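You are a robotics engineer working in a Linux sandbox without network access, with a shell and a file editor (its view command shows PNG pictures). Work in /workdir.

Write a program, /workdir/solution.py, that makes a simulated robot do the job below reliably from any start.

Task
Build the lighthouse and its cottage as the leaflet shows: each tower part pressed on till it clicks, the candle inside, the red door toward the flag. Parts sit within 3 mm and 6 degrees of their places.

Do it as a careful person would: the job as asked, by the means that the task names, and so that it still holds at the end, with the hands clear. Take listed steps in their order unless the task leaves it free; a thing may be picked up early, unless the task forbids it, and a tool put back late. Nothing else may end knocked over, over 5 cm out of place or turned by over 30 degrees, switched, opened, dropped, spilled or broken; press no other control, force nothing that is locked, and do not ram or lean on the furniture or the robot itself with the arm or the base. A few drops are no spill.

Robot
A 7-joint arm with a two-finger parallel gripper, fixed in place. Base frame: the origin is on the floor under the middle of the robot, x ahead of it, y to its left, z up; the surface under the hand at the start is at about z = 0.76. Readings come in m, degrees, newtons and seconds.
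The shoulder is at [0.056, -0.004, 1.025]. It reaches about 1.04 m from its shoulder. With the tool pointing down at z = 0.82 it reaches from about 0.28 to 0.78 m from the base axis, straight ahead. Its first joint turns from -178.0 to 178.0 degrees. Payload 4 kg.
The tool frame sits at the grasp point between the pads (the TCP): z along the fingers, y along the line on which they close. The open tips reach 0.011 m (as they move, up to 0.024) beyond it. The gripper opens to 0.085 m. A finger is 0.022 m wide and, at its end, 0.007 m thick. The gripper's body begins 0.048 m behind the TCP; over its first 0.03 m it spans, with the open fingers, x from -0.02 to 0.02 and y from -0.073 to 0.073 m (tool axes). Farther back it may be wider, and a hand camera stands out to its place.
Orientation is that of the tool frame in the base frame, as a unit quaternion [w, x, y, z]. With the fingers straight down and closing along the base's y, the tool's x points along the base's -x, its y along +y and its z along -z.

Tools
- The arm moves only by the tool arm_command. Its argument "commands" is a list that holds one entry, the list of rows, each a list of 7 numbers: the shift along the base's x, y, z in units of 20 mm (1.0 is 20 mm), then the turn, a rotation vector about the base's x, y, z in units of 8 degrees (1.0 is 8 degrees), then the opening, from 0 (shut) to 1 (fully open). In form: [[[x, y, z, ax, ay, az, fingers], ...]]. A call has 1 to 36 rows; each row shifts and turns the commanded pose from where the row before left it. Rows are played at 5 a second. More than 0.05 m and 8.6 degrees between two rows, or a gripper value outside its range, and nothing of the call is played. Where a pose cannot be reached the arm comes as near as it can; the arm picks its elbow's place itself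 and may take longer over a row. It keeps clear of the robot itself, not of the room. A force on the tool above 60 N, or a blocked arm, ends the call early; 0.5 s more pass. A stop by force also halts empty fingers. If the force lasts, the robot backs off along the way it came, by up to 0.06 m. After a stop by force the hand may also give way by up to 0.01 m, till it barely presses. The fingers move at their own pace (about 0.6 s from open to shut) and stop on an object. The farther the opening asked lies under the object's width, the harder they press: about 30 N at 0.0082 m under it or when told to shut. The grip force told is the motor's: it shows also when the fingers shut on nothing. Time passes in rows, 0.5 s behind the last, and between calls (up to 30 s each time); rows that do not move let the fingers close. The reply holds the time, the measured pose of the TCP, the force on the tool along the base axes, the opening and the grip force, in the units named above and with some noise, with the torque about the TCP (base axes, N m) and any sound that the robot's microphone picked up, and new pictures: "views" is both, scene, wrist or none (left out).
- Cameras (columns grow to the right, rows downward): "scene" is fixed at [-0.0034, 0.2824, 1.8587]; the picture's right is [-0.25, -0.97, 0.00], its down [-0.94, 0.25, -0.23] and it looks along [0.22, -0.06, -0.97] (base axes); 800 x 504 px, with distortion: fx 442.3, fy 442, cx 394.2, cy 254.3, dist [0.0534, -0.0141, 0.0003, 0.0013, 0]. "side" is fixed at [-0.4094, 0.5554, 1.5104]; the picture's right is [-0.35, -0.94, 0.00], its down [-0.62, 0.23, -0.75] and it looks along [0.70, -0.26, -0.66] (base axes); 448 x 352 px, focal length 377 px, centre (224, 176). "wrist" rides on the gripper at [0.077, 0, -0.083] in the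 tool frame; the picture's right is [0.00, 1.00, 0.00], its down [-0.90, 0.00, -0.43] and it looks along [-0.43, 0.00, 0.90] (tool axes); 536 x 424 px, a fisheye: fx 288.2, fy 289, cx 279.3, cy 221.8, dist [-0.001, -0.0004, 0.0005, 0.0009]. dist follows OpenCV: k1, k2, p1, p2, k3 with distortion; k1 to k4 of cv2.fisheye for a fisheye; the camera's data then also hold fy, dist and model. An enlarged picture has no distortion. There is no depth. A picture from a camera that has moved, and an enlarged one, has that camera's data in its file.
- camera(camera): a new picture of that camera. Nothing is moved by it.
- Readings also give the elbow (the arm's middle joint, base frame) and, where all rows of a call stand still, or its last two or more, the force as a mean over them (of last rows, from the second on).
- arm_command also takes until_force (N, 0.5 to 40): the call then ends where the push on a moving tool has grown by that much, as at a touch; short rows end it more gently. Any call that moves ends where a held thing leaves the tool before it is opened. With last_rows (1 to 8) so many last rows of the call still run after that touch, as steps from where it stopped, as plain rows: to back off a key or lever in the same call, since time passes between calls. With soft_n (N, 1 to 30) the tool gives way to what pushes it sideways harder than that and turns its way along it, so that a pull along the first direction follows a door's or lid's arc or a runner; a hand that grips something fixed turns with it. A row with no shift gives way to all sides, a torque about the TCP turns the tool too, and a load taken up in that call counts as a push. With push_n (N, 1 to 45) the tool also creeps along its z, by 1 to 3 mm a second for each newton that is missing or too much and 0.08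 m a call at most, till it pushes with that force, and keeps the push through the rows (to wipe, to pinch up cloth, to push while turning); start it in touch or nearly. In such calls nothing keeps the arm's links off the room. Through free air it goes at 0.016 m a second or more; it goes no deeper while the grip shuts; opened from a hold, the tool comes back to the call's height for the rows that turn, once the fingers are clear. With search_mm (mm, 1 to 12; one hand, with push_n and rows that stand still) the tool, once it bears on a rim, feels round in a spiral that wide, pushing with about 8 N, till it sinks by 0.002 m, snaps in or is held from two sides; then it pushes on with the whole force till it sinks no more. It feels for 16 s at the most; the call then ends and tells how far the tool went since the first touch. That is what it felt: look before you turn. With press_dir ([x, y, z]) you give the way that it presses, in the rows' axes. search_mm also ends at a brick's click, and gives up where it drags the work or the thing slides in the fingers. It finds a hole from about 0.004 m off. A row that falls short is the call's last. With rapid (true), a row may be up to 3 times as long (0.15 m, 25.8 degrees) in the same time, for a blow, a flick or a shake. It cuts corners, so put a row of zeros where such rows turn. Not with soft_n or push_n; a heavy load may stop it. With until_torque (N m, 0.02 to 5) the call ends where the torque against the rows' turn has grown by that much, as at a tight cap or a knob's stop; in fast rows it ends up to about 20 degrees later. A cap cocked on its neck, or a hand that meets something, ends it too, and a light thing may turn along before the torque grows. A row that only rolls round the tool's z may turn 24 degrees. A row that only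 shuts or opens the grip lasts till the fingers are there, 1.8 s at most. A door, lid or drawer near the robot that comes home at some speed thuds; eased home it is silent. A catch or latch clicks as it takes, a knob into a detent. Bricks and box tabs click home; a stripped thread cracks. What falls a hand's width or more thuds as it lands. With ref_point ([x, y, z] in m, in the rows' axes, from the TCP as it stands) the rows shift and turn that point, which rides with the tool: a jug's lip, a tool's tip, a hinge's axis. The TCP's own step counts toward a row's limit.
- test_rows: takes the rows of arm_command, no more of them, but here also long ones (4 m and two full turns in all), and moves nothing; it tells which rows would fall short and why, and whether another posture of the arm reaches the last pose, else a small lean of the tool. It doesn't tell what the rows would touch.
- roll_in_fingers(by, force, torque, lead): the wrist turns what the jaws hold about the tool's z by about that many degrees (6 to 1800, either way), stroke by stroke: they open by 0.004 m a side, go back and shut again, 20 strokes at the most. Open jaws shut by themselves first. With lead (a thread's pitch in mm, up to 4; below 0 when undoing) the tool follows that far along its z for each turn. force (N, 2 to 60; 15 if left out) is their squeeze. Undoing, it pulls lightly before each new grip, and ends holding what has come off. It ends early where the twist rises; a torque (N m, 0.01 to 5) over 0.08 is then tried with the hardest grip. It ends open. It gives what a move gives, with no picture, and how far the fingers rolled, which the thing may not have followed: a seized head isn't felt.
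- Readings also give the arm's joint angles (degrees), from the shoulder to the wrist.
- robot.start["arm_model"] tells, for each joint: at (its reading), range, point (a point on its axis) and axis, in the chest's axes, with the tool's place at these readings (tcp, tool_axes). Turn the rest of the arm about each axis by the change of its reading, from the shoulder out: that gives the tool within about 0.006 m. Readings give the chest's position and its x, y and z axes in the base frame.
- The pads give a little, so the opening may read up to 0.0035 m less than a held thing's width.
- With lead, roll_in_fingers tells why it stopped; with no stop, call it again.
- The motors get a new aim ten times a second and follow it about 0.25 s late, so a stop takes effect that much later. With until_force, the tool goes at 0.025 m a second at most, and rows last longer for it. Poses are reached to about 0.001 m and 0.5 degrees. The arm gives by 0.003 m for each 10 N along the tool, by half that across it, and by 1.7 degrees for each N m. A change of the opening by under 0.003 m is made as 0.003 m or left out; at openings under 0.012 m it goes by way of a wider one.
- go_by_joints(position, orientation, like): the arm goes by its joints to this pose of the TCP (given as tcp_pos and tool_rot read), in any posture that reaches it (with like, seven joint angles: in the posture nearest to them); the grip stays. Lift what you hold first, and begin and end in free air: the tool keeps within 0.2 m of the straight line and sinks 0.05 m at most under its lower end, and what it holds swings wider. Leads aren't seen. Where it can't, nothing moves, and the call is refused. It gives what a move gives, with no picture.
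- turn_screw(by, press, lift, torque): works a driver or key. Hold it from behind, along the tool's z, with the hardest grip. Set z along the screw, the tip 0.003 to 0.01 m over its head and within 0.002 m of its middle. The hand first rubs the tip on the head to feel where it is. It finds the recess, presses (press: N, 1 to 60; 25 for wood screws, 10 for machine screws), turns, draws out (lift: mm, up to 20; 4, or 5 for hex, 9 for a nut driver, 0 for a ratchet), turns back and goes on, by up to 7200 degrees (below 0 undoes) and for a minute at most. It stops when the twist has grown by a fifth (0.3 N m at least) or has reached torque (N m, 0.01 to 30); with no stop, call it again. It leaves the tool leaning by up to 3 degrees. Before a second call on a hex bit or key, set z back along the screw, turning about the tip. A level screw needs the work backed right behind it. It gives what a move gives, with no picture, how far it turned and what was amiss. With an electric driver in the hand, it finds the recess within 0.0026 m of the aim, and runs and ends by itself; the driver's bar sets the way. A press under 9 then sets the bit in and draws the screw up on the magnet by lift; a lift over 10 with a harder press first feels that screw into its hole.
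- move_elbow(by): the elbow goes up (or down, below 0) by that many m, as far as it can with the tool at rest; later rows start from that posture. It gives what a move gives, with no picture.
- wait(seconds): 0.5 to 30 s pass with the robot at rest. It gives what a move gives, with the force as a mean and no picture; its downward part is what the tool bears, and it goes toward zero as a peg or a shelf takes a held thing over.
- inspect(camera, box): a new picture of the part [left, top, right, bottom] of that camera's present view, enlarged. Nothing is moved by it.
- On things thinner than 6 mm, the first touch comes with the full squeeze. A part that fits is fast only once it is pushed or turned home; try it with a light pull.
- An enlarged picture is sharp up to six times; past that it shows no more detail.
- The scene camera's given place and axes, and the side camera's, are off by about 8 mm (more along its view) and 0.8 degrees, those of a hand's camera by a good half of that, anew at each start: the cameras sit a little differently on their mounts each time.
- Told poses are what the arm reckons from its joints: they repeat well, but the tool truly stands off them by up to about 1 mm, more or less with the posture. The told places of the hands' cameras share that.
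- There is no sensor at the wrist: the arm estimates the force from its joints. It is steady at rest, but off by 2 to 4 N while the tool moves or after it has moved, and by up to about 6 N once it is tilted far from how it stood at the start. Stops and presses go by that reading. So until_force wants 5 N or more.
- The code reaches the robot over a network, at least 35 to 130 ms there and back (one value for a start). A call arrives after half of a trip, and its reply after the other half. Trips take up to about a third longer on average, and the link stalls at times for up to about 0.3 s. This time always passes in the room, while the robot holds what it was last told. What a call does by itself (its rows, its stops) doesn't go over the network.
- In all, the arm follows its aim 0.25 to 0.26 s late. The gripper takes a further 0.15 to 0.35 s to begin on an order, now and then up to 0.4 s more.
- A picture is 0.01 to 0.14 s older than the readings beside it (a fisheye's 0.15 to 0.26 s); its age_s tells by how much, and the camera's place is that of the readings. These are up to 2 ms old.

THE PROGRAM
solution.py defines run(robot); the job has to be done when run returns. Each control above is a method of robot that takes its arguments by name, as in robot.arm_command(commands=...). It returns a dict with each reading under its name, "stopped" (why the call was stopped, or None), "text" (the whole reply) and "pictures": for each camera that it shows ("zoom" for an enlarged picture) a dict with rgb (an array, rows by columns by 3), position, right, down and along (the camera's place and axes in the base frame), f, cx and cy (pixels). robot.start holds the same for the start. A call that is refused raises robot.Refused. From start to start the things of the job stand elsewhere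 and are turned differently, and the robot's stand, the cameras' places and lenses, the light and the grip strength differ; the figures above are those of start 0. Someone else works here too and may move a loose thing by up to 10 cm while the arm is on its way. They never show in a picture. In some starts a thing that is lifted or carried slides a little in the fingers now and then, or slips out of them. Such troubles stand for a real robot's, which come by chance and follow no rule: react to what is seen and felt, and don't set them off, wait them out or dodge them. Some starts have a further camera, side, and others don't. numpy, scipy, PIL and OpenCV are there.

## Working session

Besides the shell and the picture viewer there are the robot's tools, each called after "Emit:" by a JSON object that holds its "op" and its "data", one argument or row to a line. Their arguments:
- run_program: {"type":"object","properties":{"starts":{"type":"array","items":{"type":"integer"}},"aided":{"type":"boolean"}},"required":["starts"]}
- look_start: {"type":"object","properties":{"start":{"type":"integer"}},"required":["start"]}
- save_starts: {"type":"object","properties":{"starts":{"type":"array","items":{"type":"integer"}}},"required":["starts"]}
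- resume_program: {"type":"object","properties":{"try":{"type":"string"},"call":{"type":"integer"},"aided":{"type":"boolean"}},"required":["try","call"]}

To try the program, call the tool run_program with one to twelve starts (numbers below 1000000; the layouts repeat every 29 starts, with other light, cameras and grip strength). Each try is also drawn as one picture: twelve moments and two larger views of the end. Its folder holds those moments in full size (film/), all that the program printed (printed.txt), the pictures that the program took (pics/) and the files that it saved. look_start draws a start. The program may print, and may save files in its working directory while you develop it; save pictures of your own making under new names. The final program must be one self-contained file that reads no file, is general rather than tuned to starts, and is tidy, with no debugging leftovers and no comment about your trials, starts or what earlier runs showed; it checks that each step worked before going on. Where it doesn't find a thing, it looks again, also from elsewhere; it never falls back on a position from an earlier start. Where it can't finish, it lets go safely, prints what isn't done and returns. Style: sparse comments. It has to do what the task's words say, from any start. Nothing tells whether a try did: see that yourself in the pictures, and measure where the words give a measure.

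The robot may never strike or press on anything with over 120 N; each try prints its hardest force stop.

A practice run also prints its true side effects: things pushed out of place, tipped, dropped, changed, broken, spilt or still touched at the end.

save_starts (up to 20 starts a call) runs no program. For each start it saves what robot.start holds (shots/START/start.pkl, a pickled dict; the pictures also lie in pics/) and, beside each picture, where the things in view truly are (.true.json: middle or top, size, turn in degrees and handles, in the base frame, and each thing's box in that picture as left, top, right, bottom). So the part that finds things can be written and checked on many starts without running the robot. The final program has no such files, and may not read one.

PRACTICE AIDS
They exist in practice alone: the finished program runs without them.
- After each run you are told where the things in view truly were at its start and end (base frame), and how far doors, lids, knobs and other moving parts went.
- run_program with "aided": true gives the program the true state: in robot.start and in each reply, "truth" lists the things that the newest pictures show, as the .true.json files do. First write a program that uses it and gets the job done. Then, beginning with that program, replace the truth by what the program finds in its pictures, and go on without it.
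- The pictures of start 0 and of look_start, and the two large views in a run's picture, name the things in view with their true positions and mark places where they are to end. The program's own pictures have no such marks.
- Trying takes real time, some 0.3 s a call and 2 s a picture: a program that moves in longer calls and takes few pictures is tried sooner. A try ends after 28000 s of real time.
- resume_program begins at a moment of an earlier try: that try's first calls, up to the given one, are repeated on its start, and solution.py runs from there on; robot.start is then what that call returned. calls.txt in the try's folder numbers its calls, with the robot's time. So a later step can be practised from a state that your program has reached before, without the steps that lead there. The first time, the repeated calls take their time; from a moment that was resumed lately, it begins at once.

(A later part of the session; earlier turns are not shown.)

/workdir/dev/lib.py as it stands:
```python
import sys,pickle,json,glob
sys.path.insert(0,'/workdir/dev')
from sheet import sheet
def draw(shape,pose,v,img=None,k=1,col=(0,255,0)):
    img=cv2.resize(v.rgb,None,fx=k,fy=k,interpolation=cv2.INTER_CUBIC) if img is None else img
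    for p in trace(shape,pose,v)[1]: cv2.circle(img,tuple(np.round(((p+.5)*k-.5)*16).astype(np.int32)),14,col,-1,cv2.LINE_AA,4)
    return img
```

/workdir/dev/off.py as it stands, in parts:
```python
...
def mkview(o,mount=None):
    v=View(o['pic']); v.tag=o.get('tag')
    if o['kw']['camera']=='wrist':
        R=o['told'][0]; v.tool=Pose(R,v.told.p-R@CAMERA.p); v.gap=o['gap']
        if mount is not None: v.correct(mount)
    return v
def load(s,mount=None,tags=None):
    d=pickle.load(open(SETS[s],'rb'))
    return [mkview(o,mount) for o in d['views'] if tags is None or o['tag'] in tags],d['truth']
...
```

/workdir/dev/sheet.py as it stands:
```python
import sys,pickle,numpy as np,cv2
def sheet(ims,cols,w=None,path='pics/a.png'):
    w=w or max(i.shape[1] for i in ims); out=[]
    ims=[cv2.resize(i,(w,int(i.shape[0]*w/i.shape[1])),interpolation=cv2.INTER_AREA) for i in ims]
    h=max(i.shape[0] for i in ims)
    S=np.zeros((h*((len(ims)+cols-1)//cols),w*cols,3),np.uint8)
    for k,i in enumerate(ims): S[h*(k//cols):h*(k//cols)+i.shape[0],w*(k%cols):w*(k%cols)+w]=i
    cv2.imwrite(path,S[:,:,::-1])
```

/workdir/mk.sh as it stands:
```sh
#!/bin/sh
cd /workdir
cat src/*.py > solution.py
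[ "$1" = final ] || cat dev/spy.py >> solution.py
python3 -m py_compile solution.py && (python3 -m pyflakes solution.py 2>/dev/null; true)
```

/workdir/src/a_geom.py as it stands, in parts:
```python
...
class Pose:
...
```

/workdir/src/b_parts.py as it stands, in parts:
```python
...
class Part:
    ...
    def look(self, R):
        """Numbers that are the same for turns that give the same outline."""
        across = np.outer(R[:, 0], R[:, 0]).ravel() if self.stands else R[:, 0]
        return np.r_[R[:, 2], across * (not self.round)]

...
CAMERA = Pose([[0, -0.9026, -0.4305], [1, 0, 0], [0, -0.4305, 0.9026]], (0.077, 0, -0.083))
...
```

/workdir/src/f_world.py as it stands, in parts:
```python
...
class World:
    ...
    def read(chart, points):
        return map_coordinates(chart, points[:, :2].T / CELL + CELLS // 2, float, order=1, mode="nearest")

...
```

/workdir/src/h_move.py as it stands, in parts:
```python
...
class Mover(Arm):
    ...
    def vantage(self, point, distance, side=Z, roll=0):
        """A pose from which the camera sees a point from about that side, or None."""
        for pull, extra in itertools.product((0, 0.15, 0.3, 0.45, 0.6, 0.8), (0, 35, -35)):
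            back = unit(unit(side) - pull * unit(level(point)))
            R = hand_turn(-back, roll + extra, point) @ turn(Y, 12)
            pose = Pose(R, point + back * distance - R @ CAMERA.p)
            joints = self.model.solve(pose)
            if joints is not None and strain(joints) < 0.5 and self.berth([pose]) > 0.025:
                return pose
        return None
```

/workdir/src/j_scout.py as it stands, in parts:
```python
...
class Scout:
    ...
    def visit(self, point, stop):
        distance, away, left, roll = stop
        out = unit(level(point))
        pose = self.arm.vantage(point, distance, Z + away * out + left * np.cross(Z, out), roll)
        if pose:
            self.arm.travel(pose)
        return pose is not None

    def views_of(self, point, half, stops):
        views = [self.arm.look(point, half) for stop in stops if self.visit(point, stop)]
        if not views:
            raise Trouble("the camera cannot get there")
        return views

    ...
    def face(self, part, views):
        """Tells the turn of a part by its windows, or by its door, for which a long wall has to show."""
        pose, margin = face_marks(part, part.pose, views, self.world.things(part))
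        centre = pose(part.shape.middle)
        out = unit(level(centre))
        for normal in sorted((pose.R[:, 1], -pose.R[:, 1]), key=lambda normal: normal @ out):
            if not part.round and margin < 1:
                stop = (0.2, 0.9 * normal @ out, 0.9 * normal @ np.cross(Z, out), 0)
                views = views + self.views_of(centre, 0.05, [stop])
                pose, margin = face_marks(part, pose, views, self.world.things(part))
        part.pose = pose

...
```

Emit:
{"op": "run_program", "data": {
  "starts": [0,6],
  "aided": true
}}

```text
start 0: the program ran to its end; ended at 192 s after 98 calls; force stops 0; side effects: none; picture: runs/010_start0/film.png
truly, at the start (base frame, m): rocky island middle [0.407, 0.308, 0.78], turned -50.0 degrees; battery candle middle [0.672, 0.184, 0.785], turned 149.0 degrees; white cottage middle [0.725, 0.123, 0.787], turned 138.0 degrees; blue cottage roof middle [0.629, -0.065, 0.782], turned 73.0 degrees; yellow flag pole middle [0.625, 0.124, 0.773], turned -46.0 degrees; large white storey middle [0.283, 0.545, 0.788], turned -46.0 degrees; large red storey middle [0.043, 0.581, 0.788], turned 36.0 degrees; small white storey middle [0.118, 0.691, 0.786], turned 85.0 degrees; small red storey middle [0.144, 0.446, 0.788], turned 69.0 degrees; blue gallery middle [0.188, 0.557, 0.781], turned -46.0 degrees; clear lantern middle [0.584, 0.168, 0.788], turned -144.0 degrees; red dome middle [0.571, 0.047, 0.788], turned 141.0 degrees; cottage board middle [0.635, 0.092, 0.775], turned -45.0 degrees
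truly, at the end (base frame, m): rocky island middle [0.407, 0.308, 0.78], turned -50.0 degrees; battery candle middle [0.672, 0.184, 0.785], turned 149.0 degrees; white cottage middle [0.688, 0.132, 0.787], turned 131.0 degrees; blue cottage roof middle [0.629, -0.065, 0.782], turned 73.0 degrees; yellow flag pole middle [0.625, 0.124, 0.773], turned -46.0 degrees; large white storey middle [0.283, 0.545, 0.788], turned -46.0 degrees; large red storey middle [0.043, 0.581, 0.788], turned 36.0 degrees; small white storey middle [0.118, 0.691, 0.786], turned 85.0 degrees; small red storey middle [0.144, 0.446, 0.788], turned 69.0 degrees; blue gallery middle [0.188, 0.557, 0.781], turned -46.0 degrees; clear lantern middle [0.584, 0.168, 0.788], turned -144.0 degrees; red dome middle [0.571, 0.047, 0.788], turned 141.0 degrees; lighthouse leaflet middle [0.594, 0.495, 0.893], turned -45.0 degrees

start 6: the program ran to its end; ended at 155 s after 74 calls; force stops 0; side effects: none; picture: runs/010_start6/film.png
truly, at the start (base frame, m): rocky island middle [0.415, 0.415, 0.78], turned -44.0 degrees; battery candle middle [0.476, 0.174, 0.785], turned 132.0 degrees; white cottage middle [0.624, 0.203, 0.787], turned -83.0 degrees; blue cottage roof middle [0.679, 0.101, 0.782], turned 118.0 degrees; yellow flag pole middle [0.698, 0.242, 0.773], turned 38.0 degrees; large white storey middle [0.296, 0.565, 0.788], turned 107.0 degrees; large red storey middle [0.068, 0.553, 0.787], turned -73.0 degrees; small white storey middle [0.207, 0.669, 0.788], turned -5.0 degrees; small red storey middle [0.001, 0.63, 0.786], turned -9.0 degrees; blue gallery middle [0.075, 0.676, 0.781], turned -38.0 degrees; clear lantern middle [0.534, 0.264, 0.785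], turned 33.0 degrees; red dome middle [0.52, 0.123, 0.788], turned -162.0 degrees; cottage board middle [0.633, 0.158, 0.775], turned -47.0 degrees
truly, at the end (base frame, m): rocky island middle [0.415, 0.415, 0.78], turned -44.0 degrees; battery candle middle [0.476, 0.174, 0.785], turned 132.0 degrees; white cottage middle [0.624, 0.203, 0.787], turned -83.0 degrees; blue cottage roof middle [0.679, 0.101, 0.782], turned 118.0 degrees; yellow flag pole middle [0.698, 0.242, 0.773], turned 38.0 degrees; large white storey middle [0.296, 0.565, 0.788], turned 107.0 degrees; large red storey middle [0.068, 0.553, 0.787], turned -73.0 degrees; small white storey middle [0.207, 0.669, 0.788], turned -5.0 degrees; small red storey middle [0.001, 0.63, 0.786], turned -9.0 degrees; blue gallery middle [0.075, 0.676, 0.781], turned -38.0 degrees; clear lantern middle [0.534, 0.264, 0.785], turned 33.0 degrees; red dome middle [0.52, 0.123, 0.788], turned -162.0 degrees; lighthouse leaflet middle [0.594, 0.565, 0.893], turned -45.0 degrees
```

```bash
cd /workdir && grep -v '^$' runs/010_start0/printed.txt; grep -v '^$' runs/010_start6/printed.txt
```

```text
  20   29 gauge True [ 0.5 -1.5  0.5] 0.2 mount [ 0.3 -0.  -0.1] [ 1.8 -0.5  4.8]
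  33   47 survey 32s boards 2 holder True missing []
  33   47 == cottage
  42   89  confirm cottage True d[-0.1  2.8  0.5] tilt 0.3/0 yaw 138/138.0 0.49
  42   89  to_seat w40 pitch 0 tip [0. 0. 8.] | tilt 0 roll -52 op 58 c0.00 | tilt 0 roll 98 op 58 c0.00 | 0.78 0.1s
  46   99 TROUBLE in attempt : it has moved
  46   99 == cottage
  53  109  LOST cottage
  53  109  confirm cottage False NO POSE 
  59  117  scan [725.3 124.3 769. ] ['cottage']
  65  128 TROUBLE in attempt : the camera cannot get there
  65  128 == cottage
  72  141 TROUBLE in attempt : the camera cannot get there
  72  141 == cottage
  78  153 TROUBLE in attempt : the camera cannot get there
  78  153 == cottage
  84  164 TROUBLE in attempt : the camera cannot get there
  84  164 == cottage
  90  175 TROUBLE in attempt : the camera cannot get there
  90  175 == cottage
  96  186 TROUBLE in attempt : the camera cannot get there
Not done: the cottage: the camera cannot get there
  98  192 END cpu 52 ['cottage', 'flag', 'roof', 'large white storey', 'large red storey', 'small white storey', 'small red storey', 'gallery', 'candle', 'lantern', 'dome']
  18   26 gauge True [-1.1 -2.   0.8] -0.4 mount [ 0.6  0.  -0.2] [1.4 0.8 3.5]
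  30   42 survey 33s boards 2 holder True missing []
  30   42 == cottage
  36   80 TROUBLE in attempt : the camera cannot get there
  36   80 == cottage
  42   91 TROUBLE in attempt : the camera cannot get there
  42   91 == cottage
  48  103 TROUBLE in attempt : the camera cannot get there
  48  103 == cottage
  54  114 TROUBLE in attempt : the camera cannot get there
  54  114 == cottage
  60  126 TROUBLE in attempt : the camera cannot get there
  60  126 == cottage
  66  138 TROUBLE in attempt : the camera cannot get there
  66  138 == cottage
  72  149 TROUBLE in attempt : the camera cannot get there
Not done: the cottage: the camera cannot get there
  74  154 END cpu 50 ['cottage', 'flag', 'roof', 'large white storey', 'large red storey', 'small white storey', 'small red storey', 'gallery', 'candle', 'lantern', 'dome']
```

```bash
cd /workdir && cat >> dev/off.py <<'E'
def runviews(run,ns=None):
    from PIL import Image
    r=glob.glob(f'runs/{run}')[0]; d=pickle.load(open(r+'/log.pkl','rb')); m=Pose(*d['mount']) if d['mount'] else None; out={}
    for o in d['log']:
        if ns is None or o['n'] in ns:
            o['pic']['rgb']=np.array(Image.open('%s/pics/%03d_zoom.png'%(r,o['n'])).convert('RGB')); v=mkview(o,m); v.T={t['name']:t for t in o['truth'] or []}; v.who=o['who']; out[o['n']]=v
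    return out
E
cat > dev/ls.py <<'E'
import sys,pickle,glob
d=pickle.load(open(glob.glob(f'/workdir/runs/{sys.argv[1]}')[0]+'/log.pkl','rb'))
a,b=(int(x) for x in sys.argv[2:4])
print(' | '.join('%d %s'%(o['n'],'.'.join([w for w in o['who'] if w not in('g','look','picture','<listcomp>','views_of','run','build','attempt')][-2:])) for o in d['log'] if a<=o['n']<=b))
E
cat > dev/v.py <<'E'
import sys; sys.path.insert(0,'/workdir/dev')
from sheet import *
from PIL import Image
import numpy as np
ims=[]
for a in sys.argv[3:]:
    if 'start' in a: r=a; continue
    im=np.array(Image.open('/workdir/runs/%s/pics/%03d_zoom.png'%(r,int(a))).convert('RGB')); ims.append(im)
sheet(ims,int(sys.argv[1]),int(sys.argv[2]))
E
python3 dev/ls.py 010_start6 30 43; python3 dev/ls.py 010_start0 33 72; python3 dev/v.py 4 350 010_start6 33 36 010_start0 36 39 42 46 62 65
```

```text
30 <module>.survey | 33 locate.confirm | 36 locate.confirm | 39 locate.confirm | 42 locate.confirm
33 <module>.survey | 36 locate.confirm | 39 locate.confirm | 42 confirm.face | 46 take.reach_for | 49 locate.confirm | 53 locate.confirm | 56 locate.scan | 59 locate.scan | 62 locate.confirm | 65 locate.confirm | 69 locate.confirm | 72 locate.confirmTraceback (most recent call last):
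  File "/workdir/dev/v.py", line 8, in <module>
    im=np.array(Image.open('/workdir/runs/%s/pics/%03d_zoom.png'%(r,int(a))).convert('RGB')); ims.append(im)
                ~~~~~~~~~~^^^^^^^^^^^^^^^^^^^^^^^^^^^^^^^^^^^^^^^^^^^^^^^^^^
    fp = builtins.open(filename, "rb")
FileNotFoundError: [Errno 2] No such file or directory: '/workdir/runs/010_start6/pics/033_zoom.png'
```

View /workdir/pics/a.png

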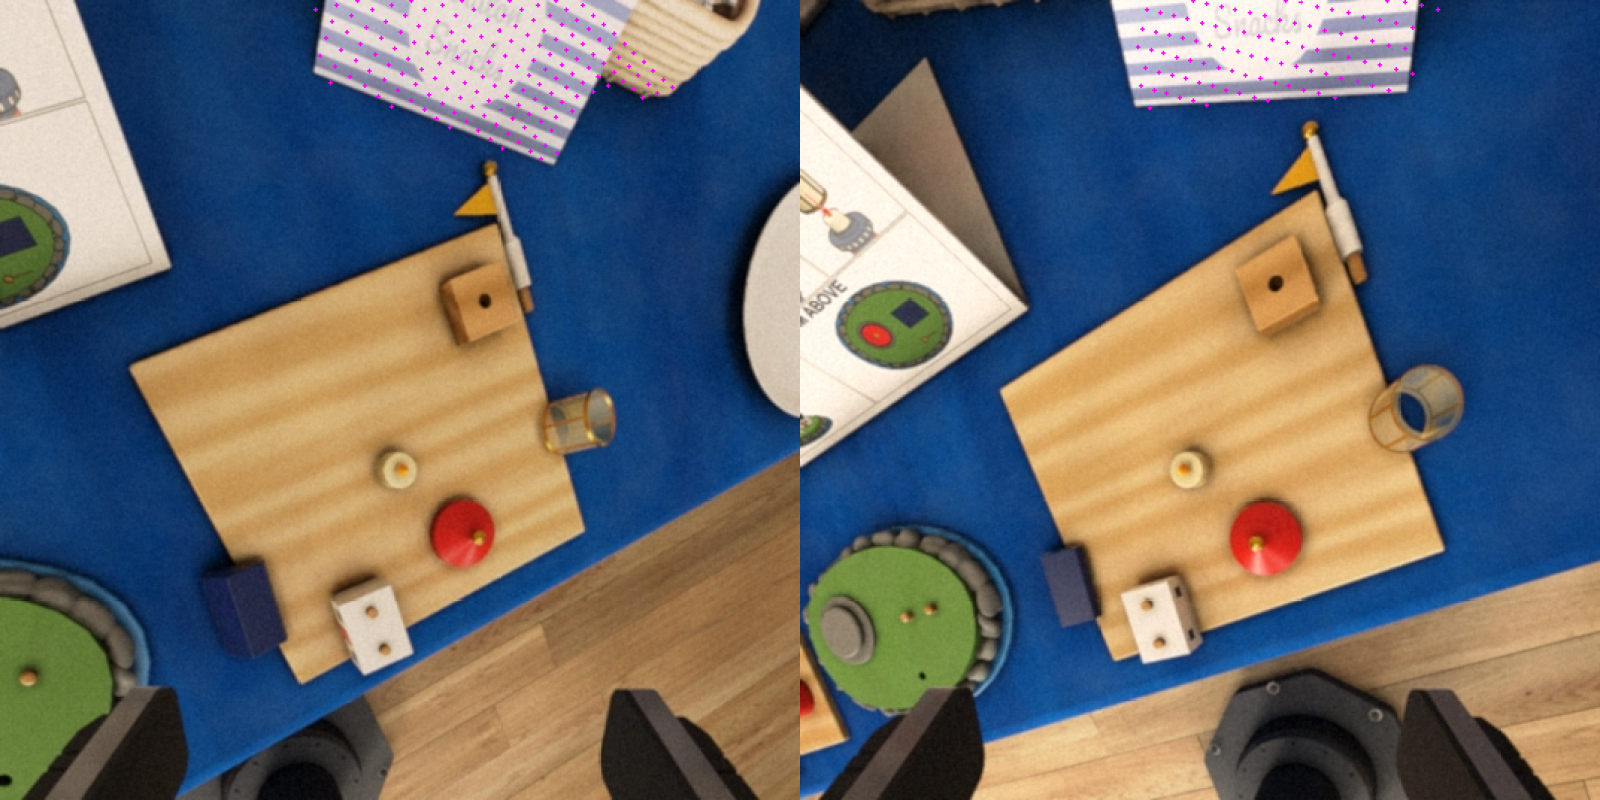

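```bash
cd /workdir && ls runs/010_start6/pics | grep zoom.png | tr '\n' ' '; python3 dev/ls.py 010_start6 0 100; head -12 runs/010_start6/calls.txt;  tail -3 runs/010_start6/calls.txt
```

```text
001_zoom.png 006_zoom.png 007_zoom.png 010_zoom.png 014_zoom.png 018_zoom.png 021_zoom.png 025_zoom.png 029_zoom.png 032_zoom.png 036_zoom.png 040_zoom.png 044_zoom.png 048_zoom.png 051_zoom.png 055_zoom.png 059_zoom.png 063_zoom.png 066_zoom.png 070_zoom.png 074_zoom.png 077_zoom.png 081_zoom.png 085_zoom.png 088_zoom.png 1 find_island.overviews | 5 find_island.look_wide | 6 survey.find_island | 9 find_island.gauge | 12 find_island.gauge | 15 find_island.gauge | 18 find_island.gauge | 21 <module>.survey | 24 <module>.survey | 27 <module>.survey | 30 <module>.survey | 33 locate.confirm | 36 locate.confirm | 39 locate.confirm | 42 locate.confirm | 45 locate.confirm | 48 locate.confirm | 51 locate.confirm | 54 locate.confirm | 57 locate.confirm | 60 locate.confirm | 63 locate.confirm | 66 locate.confirm | 69 locate.confirm | 72 locate.confirm
1 0.1 s inspect
2 2.4 s move_elbow
3 2.5 s test_rows
4 8.9 s arm_command
5 9.0 s inspect
6 9.1 s inspect
7 9.9 s test_rows
8 13.5 s arm_command
9 13.6 s inspect
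10 13.8 s test_rows
11 17.0 s arm_command
12 17.1 s inspect
72 148.7 s inspect
73 151.1 s test_rows
74 154.5 s arm_command
```

```bash
cd /workdir && python3 - <<'E'
s=open('dev/off.py').read()
s=s.replace("    for o in d['log']:\n","    files=sorted(glob.glob(r+'/pics/*_zoom.png'),key=lambda f:int(f.split('/')[-1].split('_')[0]))\n    for o,fn in zip(d['log'],files):\n").replace("'%s/pics/%03d_zoom.png'%(r,o['n'])","fn")
open('dev/off.py','w').write(s)
E
cat > dev/v.py <<'E'
import sys,glob,pickle; sys.path.insert(0,'/workdir/dev')
from sheet import *
from PIL import Image
import numpy as np
ims=[]
for a in sys.argv[3:]:
    if 'start' in a:
        r='/workdir/runs/'+a; files=sorted(glob.glob(r+'/pics/*_zoom.png'),key=lambda f:int(f.split('/')[-1].split('_')[0]))
        F=dict(zip([o['n'] for o in pickle.load(open(r+'/log.pkl','rb'))['log']],files)); continue
    ims.append(np.array(Image.open(F[int(a)]).convert('RGB')))
sheet(ims,int(sys.argv[1]),int(sys.argv[2]))
E
python3 dev/v.py 4 350 010_start6 33 36 010_start0 36 39 42 46 62 65
```

```text
(no output)
```

View /workdir/pics/a.png

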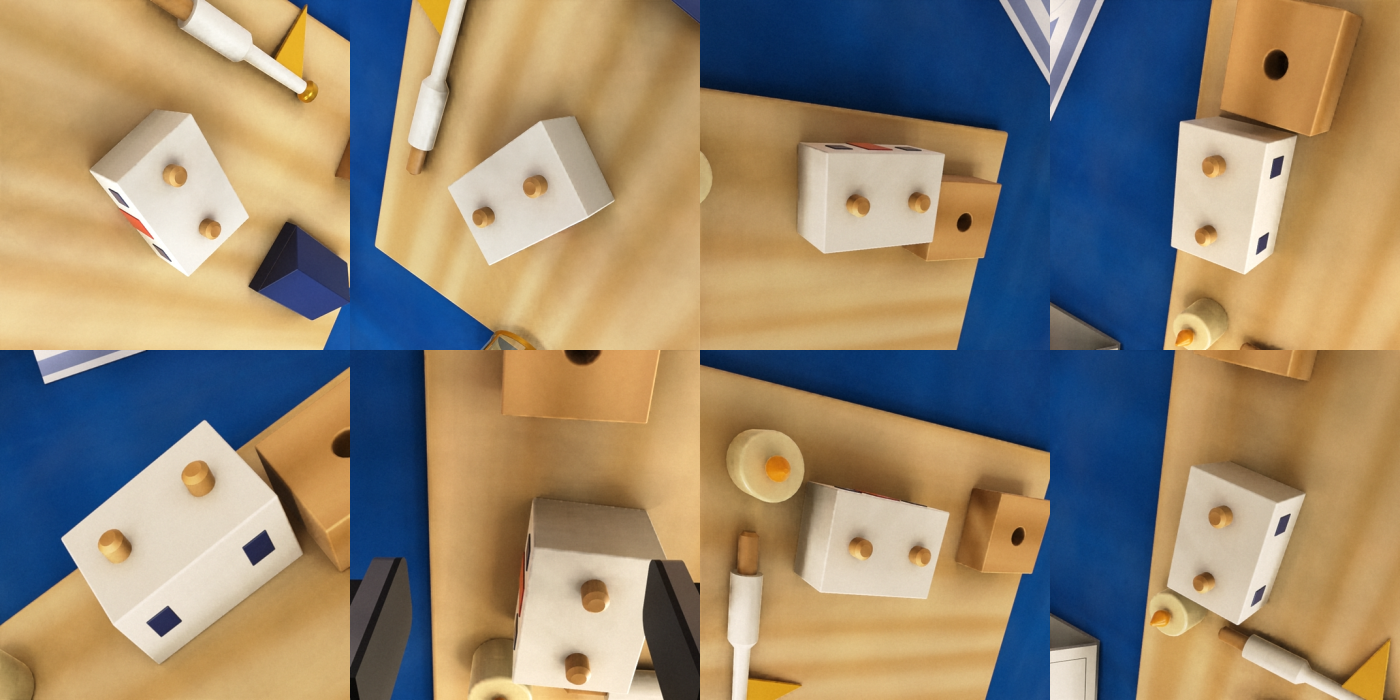

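```bash
cd /workdir && python3 - <<'E'
p='/workdir/src/j_scout.py'; s=open(p).read()
s=s.replace('''            if not part.round and margin < 1:
                stop = (0.2, 0.9 * normal @ out, 0.9 * normal @ np.cross(Z, out), 0)
                views = views + self.views_of(centre, 0.05, [stop])
''','''            stop = (0.22, 0.65 * normal @ out, 0.65 * normal @ np.cross(Z, out), 0)
            if not part.round and margin < 0.6 and self.visit(centre, stop):
                views = views + [self.arm.look(centre, 0.05)]
''')
open(p,'w').write(s)
p='/workdir/src/h_move.py'; s=open(p).read()
s=s.replace('''        for pull, extra in itertools.product((0, 0.15, 0.3, 0.45, 0.6, 0.8), (0, 35, -35)):''','''        for pull, farther, extra in itertools.product((0, 0.15, 0.3, 0.45, 0.6, 0.8), (1, 1.25), (0, 35, -35)):''')
s=s.replace("point + back * distance - R @ CAMERA.p","point + back * distance * farther - R @ CAMERA.p")
open(p,'w').write(s)
E
./mk.sh
```

```text
(no output)
```

Emit:
{"op": "run_program", "data": {
  "starts": [0,6],
  "aided": true
}}

```text
start 0: the program ran to its end; ended at 2065 s after 682 calls; force stops 0; side effects: none; picture: runs/011_start0/film.png
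truly, at the start (base frame, m): rocky island middle [0.407, 0.308, 0.78], turned -50.0 degrees; battery candle middle [0.672, 0.184, 0.785], turned 149.0 degrees; white cottage middle [0.725, 0.123, 0.787], turned 138.0 degrees; blue cottage roof middle [0.629, -0.065, 0.782], turned 73.0 degrees; yellow flag pole middle [0.625, 0.124, 0.773], turned -46.0 degrees; large white storey middle [0.283, 0.545, 0.788], turned -46.0 degrees; large red storey middle [0.043, 0.581, 0.788], turned 36.0 degrees; small white storey middle [0.118, 0.691, 0.786], turned 85.0 degrees; small red storey middle [0.144, 0.446, 0.788], turned 69.0 degrees; blue gallery middle [0.188, 0.557, 0.781], turned -46.0 degrees; clear lantern middle [0.584, 0.168, 0.788], turned -144.0 degrees; red dome middle [0.571, 0.047, 0.788], turned 141.0 degrees; cottage board middle [0.635, 0.092, 0.775], turned -45.0 degrees
truly, at the end (base frame, m): rocky island middle [0.408, 0.309, 0.78], turned -49.0 degrees; battery candle middle [0.672, 0.184, 0.785], turned 149.0 degrees; white cottage middle [0.445, 0.276, 0.808], turned -48.0 degrees; blue cottage roof middle [0.629, -0.065, 0.782], turned 73.0 degrees; yellow flag pole middle [0.395, 0.254, 0.822], turned -32.0 degrees; large white storey middle [0.283, 0.545, 0.788], turned -46.0 degrees; large red storey middle [0.043, 0.581, 0.788], turned 36.0 degrees; small white storey middle [0.118, 0.691, 0.786], turned 85.0 degrees; small red storey middle [0.144, 0.446, 0.788], turned 69.0 degrees; blue gallery middle [0.188, 0.557, 0.781], turned -46.0 degrees; clear lantern middle [0.584, 0.168, 0.788], turned -144.0 degrees; red dome middle [0.571, 0.047, 0.788], turned 141.0 degrees; lighthouse leaflet middle [0.567, 0.534, 0.893], turned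 -37.0 degrees

start 6: the program ran to its end; ended at 1229 s after 919 calls; force stops 0; side effects: none; picture: runs/011_start6/film.png
truly, at the start (base frame, m): rocky island middle [0.415, 0.415, 0.78], turned -44.0 degrees; battery candle middle [0.476, 0.174, 0.785], turned 132.0 degrees; white cottage middle [0.624, 0.203, 0.787], turned -83.0 degrees; blue cottage roof middle [0.679, 0.101, 0.782], turned 118.0 degrees; yellow flag pole middle [0.698, 0.242, 0.773], turned 38.0 degrees; large white storey middle [0.296, 0.565, 0.788], turned 107.0 degrees; large red storey middle [0.068, 0.553, 0.787], turned -73.0 degrees; small white storey middle [0.207, 0.669, 0.788], turned -5.0 degrees; small red storey middle [0.001, 0.63, 0.786], turned -9.0 degrees; blue gallery middle [0.075, 0.676, 0.781], turned -38.0 degrees; clear lantern middle [0.534, 0.264, 0.785], turned 33.0 degrees; red dome middle [0.52, 0.123, 0.788], turned -162.0 degrees; cottage board middle [0.633, 0.158, 0.775], turned -47.0 degrees
truly, at the end (base frame, m): rocky island middle [0.415, 0.415, 0.78], turned -44.0 degrees; battery candle middle [0.47, 0.173, 0.785], turned 129.0 degrees; white cottage middle [0.454, 0.385, 0.808], turned -45.0 degrees; blue cottage roof middle [0.454, 0.385, 0.833], turned 135.0 degrees; yellow flag pole middle [0.403, 0.356, 0.822], turned -46.0 degrees; large white storey middle [0.389, 0.457, 0.815], turned 134.0 degrees; large red storey middle [0.389, 0.457, 0.847], turned -69.0 degrees; small white storey middle [0.389, 0.457, 0.879], turned -47.0 degrees; small red storey middle [0.389, 0.457, 0.911], turned 11.0 degrees; blue gallery middle [0.389, 0.457, 0.936], turned -21.0 degrees; clear lantern middle [0.534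, 0.264, 0.785], turned 33.0 degrees; red dome middle [0.52, 0.123, 0.788], turned -162.0 degrees; lighthouse leaflet middle [0.594, 0.565, 0.893], turned -45.0 degrees
```

```bash
cd /workdir; grep -v '^$' runs/011_start6/printed.txt | cut -c1-170 | head -190
```

```text
  18   26 gauge True [-1.  -1.9  0.8] -0.4 mount [ 0.6  0.  -0.1] [1.4 0.9 3.6]
  31   45 survey 31s boards 2 holder True missing []
  31   45 == cottage
  40   87  confirm cottage True d[-0.2  1.3 -0.2] tilt 0.3/0 yaw -83/-83.0 0.61
  40   87  to_seat w56 pitch 0 tip [0. 0. 8.] | tilt 0 roll -11 op 74 c0.00 | tilt 0 roll 5 op 74 c0.00 | 0.66 0.1s
  48   98  reach d[-0.4  1.4  0.4] tilt 0.2/0 yaw -83/-83.0 tool err [-0.1  0.4  0.1] F [0.4 0.4 1.9] q [ 42.  60.  48.  71. -44.  68.  15.]
  49  100  took gap 56.0
  54  106  island True [ 0.2 -0.2  0. ] -0.5 0.77
  55  106  grasp change [-0.4  0.  -0.4] [0.3 0.8 0.1] 0.68 d[0.  1.3 0.2] tilt 1.3/1 yaw -44/-44.0
  58  110  grasp change [0.1 0.2 0.1] [ 0.1  0.2 -0.1] 0.66 d[-0.6  0.9  0.4] tilt 0.6/0 yaw -44/-44.0
  61  113  lined up [-0.2 -0.  13. ] 0.1 F [ 0.1 -0.8  0.7]
  62  115    arm_command stopped: stopped in row 8: the force on the tool changed by as much as was asked; the commanded pos heard: None F [-0.4, -0.4, 1.2] gap 0.056
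  62  115  slid True [-0.4 -0.1  0.2] F [-0.4 -0.4  1.2]
  66  120  on_seat True [-0.3 -0.4 -0. ] yaw -0.4 0.64 d[-0.3  0.9  0.5] tilt 0.1/0 yaw -45/-45.0
  66  120 == flag
  72  127  confirm flag True d[-0.   1.6  0.3] tilt 89.9/90 yaw 38/38.0 0.61
  72  127  to_seat w13 pitch 60 tip [ 0. -0. 27.] | tilt 30 roll -71 op 31 c0.46 | tilt 60 roll 44 op 31 c0.21 | 4.93 0.8s
  82  141  reach d[0.1 1.8 0.4] tilt 90.2/90 yaw 38/38.0 tool err [-0.8 -0.2  0.5] F [-0.8 -0.1  1.5] q [  8.  75.  -3.  28. -25.  90. -57.]
  83  142  took gap 12.8
  87  151  island True [ 0.3 -1.1 -0.4] -0.5 0.72
  88  151  grasp change [ 0.5  0.4 -1.7] [-0.4  0.4  0.6] 0.56 d[ 0.4 -0.  -0.5] tilt 0.7/1 yaw 165/163.0
  91  154  grasp change [ 0.3 -0.1 -0.5] [-0.   0.1  0.3] 0.56 d[-0.7 -0.2  0.2] tilt 0.4/1 yaw 165/163.0
  95  158  lined up [-0.5 -0.1 20.2] 0.5 F [-1.1 -0.9 -1.1]
  96  161    arm_command stopped: stopped in row 11: the force on the tool changed by as much as was asked; the commanded po heard: None F [-0.7, -0.7, 0.2] gap 0.0125
  96  161  slid True [-0.4 -0.4  0.5] F [-0.7 -0.7  0.2]
 100  165  on_seat True [-0.2  0.   0.3] yaw -150.0 0.55 d[-0.1  0.3  0.8] tilt 0.5/0 yaw 165/163.0
 107  183  reach d[-0.   1.5 -0.6] tilt 0.1/0 yaw 165/163.0 tool err [-0.3 -0.4 -0.5] F [ 0.1 -0.2  1.3] q [ 35.  39. -20.  92.  16.  52. -90.]
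 108  185  took gap 9.0
 114  197  on_seat True [-0.2  0.6 -0.4] yaw 0.9 0.51 d[0.7 1.1 0.1] tilt 0.0/0 yaw -44/-46.0
 114  197 == roof
 121  209  confirm roof True d[-0.5  1.2 -0.1] tilt 0.5/0 yaw 118/118.0 0.56
 121  209  to_seat w60 pitch 0 tip [0. 0. 2.] | tilt 0 roll 19 op 78 c0.00 | tilt 0 roll 5 op 78 c0.00 | 0.52 0.1s
 127  218  reach d[-0.6  1.2 -0. ] tilt 0.1/0 yaw 118/118.0 tool err [-0.1  0.2 -0.3] F [0.5 0.4 1.3] q [ 5. 57. -9. 62.  8. 61. 14.]
 128  221  took gap 60.2
 132  226  island True [ 0.1 -0.6 -0.1] -0.5 0.74
 133  226  grasp change [-1.  -0.2  0.8] [ 0.2 -0.5 -0.1] 0.58 d[-0.6  0.9 -0.1] tilt 0.6/0 yaw 136/135.0
 136  231  grasp change [0.1 0.1 0.1] [ 0.   0.  -0.1] 0.64 d[-0.5  1.1 -0. ] tilt 0.1/1 yaw 135/135.0
 140  235  lined up [ 0.3 -0.8 11.6] 0.1 F [-1.  -0.6  0.6]
 141  237    arm_command stopped: stopped in row 6: the force on the tool changed by as much as was asked; the commanded pos heard: None F [-1.2, -0.3, 0.7] gap 0.0602
 141  237  slid False [ 0.1 -0.1  5.8] F [-1.2 -0.3  0.7]
 145  241  island True [0.8 0.1 0.6] -0.5 0.75
 146  241  grasp change [-0. -0. -0.] [0.1 0.  0.2] 0.59 d[-0.2  0.7 -0.1] tilt 0.0/1 yaw 135/135.0
 149  245  grasp change [0.1 0.1 0.1] [-0.1 -0.  -0.1] 0.62 d[-0.8  1.2 -0.1] tilt 0.2/1 yaw 136/136.0
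 151  247  lined up [ 0.3 -0.  11. ] 0.3 F [-0.2 -0.8 -0.8]
 152  249    arm_command stopped: stopped in row 5: the force on the tool changed by as much as was asked; the commanded pos heard: None F [-0.6, -1.0, 0.4] gap 0.0602
 152  249  slid False [ 0.6 -0.1  6.9] F [-0.6 -1.   0.4]
 156  252  island True [-0.1 -0.3  0.3] -0.5 0.74
 157  252  grasp change [-0.2  0.1 -0.1] [-0.   0.  -0.1] 0.59 d[-0.3  1.3  0.2] tilt 0.1/1 yaw 135/135.0
 160  257  grasp change [ 0.1 -0.  -0. ] [ 0.1 -0.   0.1] 0.63 d[-0.5  0.6  0.2] tilt 0.1/1 yaw 135/135.0
 164  261  lined up [-0.7 -0.4 10.3] 0.3 F [-0.9  0.7 -0.4]
 165  263  slid True [-0.1 -0.  -0. ] F [-2.6 -0.4  5.7]
 169  267  on_seat True [ 0.1 -0.2 -1. ] yaw 179.6 0.69 d[-0.2  0.7 -0.8] tilt 0.7/0 yaw 135/135.0
 169  267 == large white storey
 175  276  confirm large white storey True d[-0.1  1.3  0.8] tilt 0.2/0 yaw 18/107.0 0.57
 175  276  to_seat w56 pitch 0 tip [ 0.  0. 10.] | tilt 0 roll -29 op 74 c0.00 | tilt 0 roll 11 op 74 c0.06 | 0.53 0.1s
 183  286  reach d[-0.1  1.3  0.8] tilt 0.1/0 yaw 18/107.0 tool err [-0.1 -0.5  0.2] F [ 0.9 -1.   0. ] q [ 61.  55. -13.  66.  13.  60. -42.]
 184  288  took gap 56.3
 188  292  island True [ 0.2 -0.1  0.7] -0.3 0.71
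 189  292  grasp change [ 0.1 -0.  -0.9] [ 0.5  0.4 -0. ] 0.70 d[0.5 1.7 0.6] tilt 0.5/0 yaw 45/134.0
 192  296  grasp change [-0.1 -0.1 -0.1] [ 0. -0. -0.] 0.72 d[-0.   1.2  1.3] tilt 0.2/0 yaw 45/134.0
 196  300  lined up [-0.2 -0.  11.5] 0.2 F [-0.5 -0.1 -0.1]
 197  302  slid True [ 0.  -0.6  1.3] F [-2.8  0.6  5.3]
 199  305    arm_command stopped: None heard: snap F [-7.1, -5.2, 24.9] gap 0.0563
 199  305  press True [-0.2 -0.3  0. ] F [-7.1 -5.2 24.9]
 203  309  on_seat True [-0.1  0.2 -0.1] yaw 90.0 0.70 d[-0.3  1.7  0.1] tilt 0.2/0 yaw 46/134.0
 203  309 == large red storey
 209  318  confirm large red storey True d[ 0.6  1.8 -0.5] tilt 17.3/17 yaw -4/-73.0 0.57
 209  318  to_seat w52 pitch 0 tip [ 0.  0. 10.] | tilt 17 roll -41 op 70 c0.00 | tilt 0 roll -4 op 70 c0.00 | 0.60 0.1s
 217  331  reach d[ 0.5  1.7 -0.4] tilt 17.5/17 yaw -5/-73.0 tool err [-0.2  0.4 -0.6] F [-2.1  0.   0. ] q [104.  43.  10.  97.  14.  31. -67.]
 218  333  took gap 51.8
 222  338  island True [ 0.1 -0.1  0.4] -0.4 0.74
 223  338  grasp change [-0.2 -0.3 -0.4] [-0.6 -0.2  0. ] 0.67 d[-0.4  1.   0.4] tilt 0.8/1 yaw 1/-70.0
 226  341  grasp change [0.  0.1 0.1] [-0.   0.1 -0. ] 0.68 d[-0.1  1.   0.7] tilt 0.3/0 yaw 1/-70.0
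 230  346  lined up [ 0.2 -0.4 11.6] 0.3 F [-1.7 -0.8  0.8]
 231  348    arm_command stopped: stopped in row 8: the force on the tool changed by as much as was asked; the commanded pos heard: None F [-1.3, -1.4, 1.3] gap 0.0518
 231  348  slid True [ 0.2 -0.2  1.7] F [-1.3 -1.4  1.3]
 233  351    arm_command stopped: None heard: snap F [-6.4, -8.8, 26.5] gap 0.0518
 233  351  press True [-0.  -0.5  0.4] F [-6.4 -8.8 26.5]
 237  355  on_seat True [0.5 0.2 0.5] yaw 45.0 0.63 d[-0.   1.3  0.3] tilt 0.3/0 yaw 1/-69.0
 237  355 == small white storey
 243  364  confirm small white storey True d[0.4 0.9 0.8] tilt 0.1/0 yaw 87/-5.0 0.58
 243  364  to_seat w48 pitch 0 tip [ 0.  0. 10.] | tilt 0 roll 14 op 66 c0.00 | tilt 0 roll -4 op 66 c0.00 | 0.43 0.1s
 251  376  reach d[0.4 0.8 1.1] tilt 0.4/0 yaw 87/-5.0 tool err [ 0.4 -0.1 -0.5] F [-2.2 -0.7  0.3] q [ 72.  66. -18.  41.  17.  74.   3.]
 252  378  took gap 48.3
 256  383  island True [0.5 0.2 0.5] -0.4 0.75
 257  383  grasp change [-0.1  0.  -0.3] [ 0.1 -0.  -0. ] 0.65 d[0.4 1.4 0.9] tilt 0.1/0 yaw 46/-46.0
 260  386  grasp change [ 0.2 -0.   0.1] [-0.1  0.1  0. ] 0.67 d[0.2 1.6 0.9] tilt 0.1/0 yaw 46/-46.0
 264  390  lined up [ 0.6 -0.2 11. ] 0.2 F [-1.2 -0.3 -0.3]
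 265  392    arm_command stopped: stopped in row 8: the force on the tool changed by as much as was asked; the commanded pos heard: None F [-1.0, -1.2, 0.7] gap 0.0483
 265  392  slid True [-0.7 -0.   1.5] F [-1.  -1.2  0.7]
 266  394    arm_command stopped: None heard: snap, pop F [-4.2, -6.2, 18.9] gap 0.0483
 266  394  press True [0.  0.1 0.1] F [-4.2 -6.2 18.9]
 267  395    arm_command stopped: None heard: snap F [-0.9, -0.5, 0.1] gap 0.0483
 270  398  on_seat True [ 0.1 -0.1  0.3] yaw 90.0 0.61 d[-0.1  1.6  0.3] tilt 0.3/0 yaw 46/-47.0
 270  398 == small red storey
 276  408  confirm small red storey True d[ 1.2  0.4 -0.3] tilt 17.7/18 yaw -4/-9.0 0.55
 276  408  to_seat w44 pitch 0 tip [ 0.  0. 10.] | tilt 18 roll -63 op 62 c0.00 | tilt 0 roll -4 op 62 c0.00 | 0.64 0.1s
 282  417  reach d[ 1.2  0.4 -0.3] tilt 17.8/18 yaw -4/-9.0 tool err [ 0.3 -0.1  0.2] F [-1.1 -0.6 -1.7] q [120.  58.  35.  69. -14.  54. -66.]
 283  419  took gap 44.2
 287  426  island True [0.7 0.1 0.7] -0.4 0.77
 288  426  grasp change [-0.8  0.1 -0.2] [ 1.3  0.8 -0. ] 0.61 d[0.4 1.1 0.8] tilt 1.1/1 yaw 16/11.0
 291  430  grasp change [0.1 0.  0. ] [-0.   0.1  0. ] 0.60 d[0.2 1.7 0.8] tilt 0.3/0 yaw 16/11.0
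 293  432  lined up [-0.2 -0.2 10.5] 0.2 F [-0.2 -0.1 -0.1]
 294  434    arm_command stopped: stopped in row 6: the force on the tool changed by as much as was asked; the commanded pos heard: None F [-0.1, -1.4, -0.4] gap 0.0442
 294  434  slid False [ 0.  -0.   5.3] F [-0.1 -1.4 -0.4]
 298  437  island True [0.4 0.  0.8] -0.4 0.78
 299  437  grasp change [0.  0.1 0. ] [-0.  -0.3 -0. ] 0.60 d[-0.1  1.   0.3] tilt 0.3/0 yaw 16/11.0
 302  440  grasp change [0. 0. 0.] [-0.   0.1  0. ] 0.59 d[ 0.3  0.9 -0. ] tilt 0.3/0 yaw 16/11.0
 306  444  lined up [ 0.5  0.2 10.8] 0.3 F [-1.6 -0.1  0.3]
 307  447    arm_command stopped: stopped in row 7: the force on the tool changed by as much as was asked; the commanded pos heard: None F [-2.1, -0.1, 1.8] gap 0.0442
 307  447  slid True [0.  0.4 1. ] F [-2.1 -0.1  1.8]
 309  450    arm_command stopped: None heard: snap, pop, pop F [-6.8, -5.7, 25.5] gap 0.0442
 309  450  press True [ 0.6  0.4 -0.1] F [-6.8 -5.7 25.5]
 310  451    arm_command stopped: None heard: snap, snap F [-2.9, -0.5, 1.0] gap 0.0442
 313  454  on_seat True [-0.3  0.1 -0.1] yaw 60.0 0.63 d[-0.4  1.9  0.2] tilt 0.3/0 yaw 16/11.0
 313  454 == gallery
 319  464  confirm gallery True d[ 0.5  1.6 -0.8] tilt 0.6/0 yaw 0/-38.0 0.41
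 319  464  to_seat w58 pitch 0 tip [0. 0. 5.] | tilt 1 roll 6 op 76 c0.00 | tilt 0 roll -4 op 76 c0.00 | 0.74 0.1s
 326  475  reach d[ 0.4  1.4 -0.4] tilt 0.4/0 yaw -0/-38.0 tool err [ 0.3 -0.1 -0.1] F [-0.2 -0.5  0.8] q [ 85.  65. -13.  44.  13.  71.  -4.]
 327  477  took gap 57.6
 331  483  island True [0.8 0.4 0.6] -0.4 0.77
 332  483  grasp change [-1.2 -0.1  0.3] [-1.1 -1.5  0.1] 0.30 d[-0.3  0.9 -1.7] tilt 2.2/0 yaw -45/-83.0
 335  487  grasp change [-0.1  0.   0.1] [ 0.3 -0.9 -0.2] 0.30 d[-1.4  0.8 -2.2] tilt 0.9/2 yaw -44/-82.0
 338  491  lined up [ 0.1  0.1 10.8] 0.3 F [-1.6  0.3 -0.1]
 339  493    arm_command stopped: stopped in row 6: the force on the tool changed by as much as was asked; the commanded pos heard: None F [-2.9, -0.4, -0.1] gap 0.0576
 339  493  slid False [-1.2 -1.4  4.1] F [-2.9 -0.4 -0.1]
 343  496  island True [0.7 0.4 0.8] -0.4 0.77
 344  496  grasp change [-0.1 -0.1  0.1] [-0.4  0.3  0.2] 0.30 d[-1.4  0.8 -1.5] tilt 0.4/2 yaw -45/-82.0
 347  500  grasp change [ 0.4 -0.   0.1] [ 0.4 -0.3 -0.2] 0.30 d[-0.8  1.1 -2. ] tilt 0.5/2 yaw -44/-82.0
 349  503  lined up [-0.   0.3 10.5] 0.2 F [-0.3  0.7 -0.2]
 350  505    arm_command stopped: stopped in row 6: the force on the tool changed by as much as was asked; the commanded pos heard: None F [-0.6, 0.3, 0.3] gap 0.0576
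 350  505  slid False [-0.1 -0.3  4.7] F [-0.6  0.3  0.3]
 354  508  island True [0.5 0.3 0.9] -0.4 0.78
 355  508  grasp change [-0.2 -0.  -0.2] [-0.5  0.6  0.2] 0.30 d[-1.3  0.4 -2.1] tilt 0.7/3 yaw -45/-82.0
 358  512  grasp change [ 0.   0.1 -0.1] [ 0.3 -0.4  0.3] 0.31 d[-1.5  0.4 -1.8] tilt 0.8/2 yaw -45/-82.0
 361  516  lined up [-0.1 -0.2 11.1] 0.2 F [-1.4 -0.2 -0.3]
 362  518    arm_command stopped: stopped in row 7: the force on the tool changed by as much as was asked; the commanded pos heard: None F [-2.6, -1.1, 0.3] gap 0.0576
 362  518  slid False [-0.2  0.2  4.4] F [-2.6 -1.1  0.3]
 363  520 TROUBLE in attempt : it does not go on
 367  529    arm_command stopped: stopped in row 10: the force on the tool changed by as much as was asked; the commanded po heard: None F [-1.4, 0.4, 0.7] gap 0.0573
 370  533 == gallery
 376  541  confirm gallery True d[ 0.1  0.8 -0.9] tilt 0.6/0 yaw -0/-37.0 0.41
 376  541  to_seat w58 pitch 0 tip [0. 0. 5.] | tilt 1 roll -24 op 76 c0.00 | tilt 0 roll -4 op 76 c0.00 | 0.77 0.0s
 385  552  reach d[-0.   0.7 -0.6] tilt 0.6/0 yaw -0/-37.0 tool err [-0.1 -0.  -0.7] F [-0.2  0.6 -0.7] q [ 86.  64.  -8.  47.   8.  70. -32.]
 386  554  took gap 57.6
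 390  560  island True [0.3 0.3 0.6] -0.3 0.77
 391  560  grasp change [-0.4 -0.2  0.5] [-0.  -1.1 -0. ] 0.29 d[-1.   0.6 -1.7] tilt 1.4/0 yaw -15/-51.0
 394  564  grasp change [-0.9  0.3  0.5] [ 0.1 -1.1  0. ] 0.29 d[-0.7  0.5 -1.9] tilt 1.1/2 yaw -15/-51.0
 395  566  lined up [-0.3  0.2 10.6] 0.5 F [ 0.6 -0.6 -0.3]
 396  568    arm_command stopped: stopped in row 6: the force on the tool changed by as much as was asked; the commanded pos heard: None F [-0.1, -0.2, 0.7] gap 0.0576
 396  568  slid False [0.7 1.  5.2] F [-0.1 -0.2  0.7]
 400  571  island True [0.6 0.1 0.5] -0.4 0.77
 401  571  grasp change [ 0.4 -0.1 -0.1] [-0.2  0.3 -0. ] 0.29 d[-0.3  0.1 -2.4] tilt 0.6/3 yaw -14/-51.0
 404  575  grasp change [ 0.7 -0.3 -0.8] [-0.3  0.8 -0. ] 0.30 d[-0.4  1.3 -0.7] tilt 1.3/3 yaw -14/-51.0
 407  579  lined up [-0.2  0.1 10.9] 0.3 F [-0.6 -0.8 -0.5]
 408  581    arm_command stopped: stopped in row 6: the force on the tool changed by as much as was asked; the commanded pos heard: None F [-0.7, -1.1, 0.1] gap 0.0576
 408  581  slid False [-0.4 -0.2  4.8] F [-0.7 -1.1  0.1]
 412  584  island True [0.6 0.6 0.9] -0.4 0.78
 413  584  grasp change [ 2.4  0.2 -4.3] [0.3 5.2 0. ] 0.30 d[1.1 3.2 3. ] tilt 5.4/2 yaw -14/-51.0
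 416  588  grasp change [-2.6 -0.4  4.6] [ 0.2 -5.4 -0. ] 0.30 d[-0.9  0.9 -1.6] tilt 5.5/4 yaw -15/-51.0
 420  593  lined up [-0.1 -0.2 10.5] 0.4 F [ 0.1  0.2 -1.8]
 421  595    arm_command stopped: stopped in row 6: the force on the tool changed by as much as was asked; the commanded pos heard: None F [-0.5, 0.0, -1.5] gap 0.0576
 421  595  slid False [-0.3 -0.6  4.9] F [-0.5  0.  -1.5]
 422  596 TROUBLE in attempt : it does not go on
 426  605    arm_command stopped: stopped in row 10: the force on the tool changed by as much as was asked; the commanded po heard: None F [0.7, -0.8, 0.9] gap 0.0576
 429  609 == gallery
 435  617  confirm gallery True d[ 0.8  1.8 -0.8] tilt 0.4/0 yaw 0/-38.0 0.40
 435  617  to_seat w58 pitch 0 tip [0. 0. 5.] | tilt 0 roll 36 op 76 c0.00 | tilt 0 roll -4 op 76 c0.00 | 0.79 0.0s
 440  626  reach d[ 0.8  1.6 -0.5] tilt 0.6/0 yaw -0/-38.0 tool err [ 0.1  0.3 -0.6] F [-1.4 -0.9  0.4] q [ 80.  66. -24.  47.  23.  72.  21.]
 441  628  took gap 57.3
 445  634  island True [0.4 0.4 0.6] -0.4 0.77
 446  634  grasp change [-1.4 -0.3  0.5] [-1.1 -0.4  0.1] 0.28 d[-0.5  0.8 -1.7] tilt 1.4/1 yaw -74/-112.0
 449  638  grasp change [ 2.   0.4 -3.3] [-1.6  3.3  0.3] 0.29 d[0.3 1.8 1.7] tilt 3.6/2 yaw -75/-112.0
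 452  641  lined up [ 0.1 -0.2 11.2] 0.3 F [ 0.7  0.1 -1.1]
 453  643    arm_command stopped: stopped in row 7: the force on the tool changed by as much as was asked; the commanded pos heard: None F [0.0, -0.1, 1.9] gap 0.0573
 453  643  slid False [1.2 0.2 4.5] F [ 0.  -0.1  1.9]
 457  647  island True [0.5 0.3 0.8] -0.4 0.78
 458  647  grasp change [-0.4 -0.5  0.6] [ 1.9 -0.3  0.4] 0.28 d[0.4 1.7 1.1] tilt 2.1/4 yaw -75/-112.0
 461  651  grasp change [ 0.2  0.3 -0.5] [-2.  -0.1  0.4] 0.29 d[0.6 1.7 1.8] tilt 2.0/2 yaw -75/-112.0
 463  654  lined up [-0.1  0.  11.4] 0.3 F [-0.8 -0.7 -0.2]
 464  656    arm_command stopped: stopped in row 7: the force on the tool changed by as much as was asked; the commanded pos heard: None F [1.1, 0.7, 2.1] gap 0.0573
 464  656  slid False [0.7 0.3 3.6] F [1.1 0.7 2.1]
 465  657    arm_command stopped: None heard: pop F [-1.0, -1.4, 0.1] gap 0.0573
 468  659  island True [0.8 0.4 1.4] -0.3 0.77
 469  659  grasp change [-0.6  0.1  0.3] [-1.2 -1.9 -0.5] 0.29 d[0.5 2.1 1.6] tilt 2.4/3 yaw -74/-111.0
 472  663  grasp change [ 0.8 -0.1 -0.4] [1.4 2.5 0.5] 0.29 d[1.3 2.2 2.3] tilt 2.5/4 yaw -75/-111.0
 476  668  lined up [-0.  -0.1 10.2] 0.3 F [0.7 0.8 0.6]
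 477  670    arm_command stopped: stopped in row 7: the force on the tool changed by as much as was asked; the commanded pos heard: None F [0.6, 0.2, 3.7] gap 0.0573
 477  670  slid False [ 0.3 -0.4  4.4] F [0.6 0.2 3.7]
 478  671 TROUBLE in attempt : it does not go on
```

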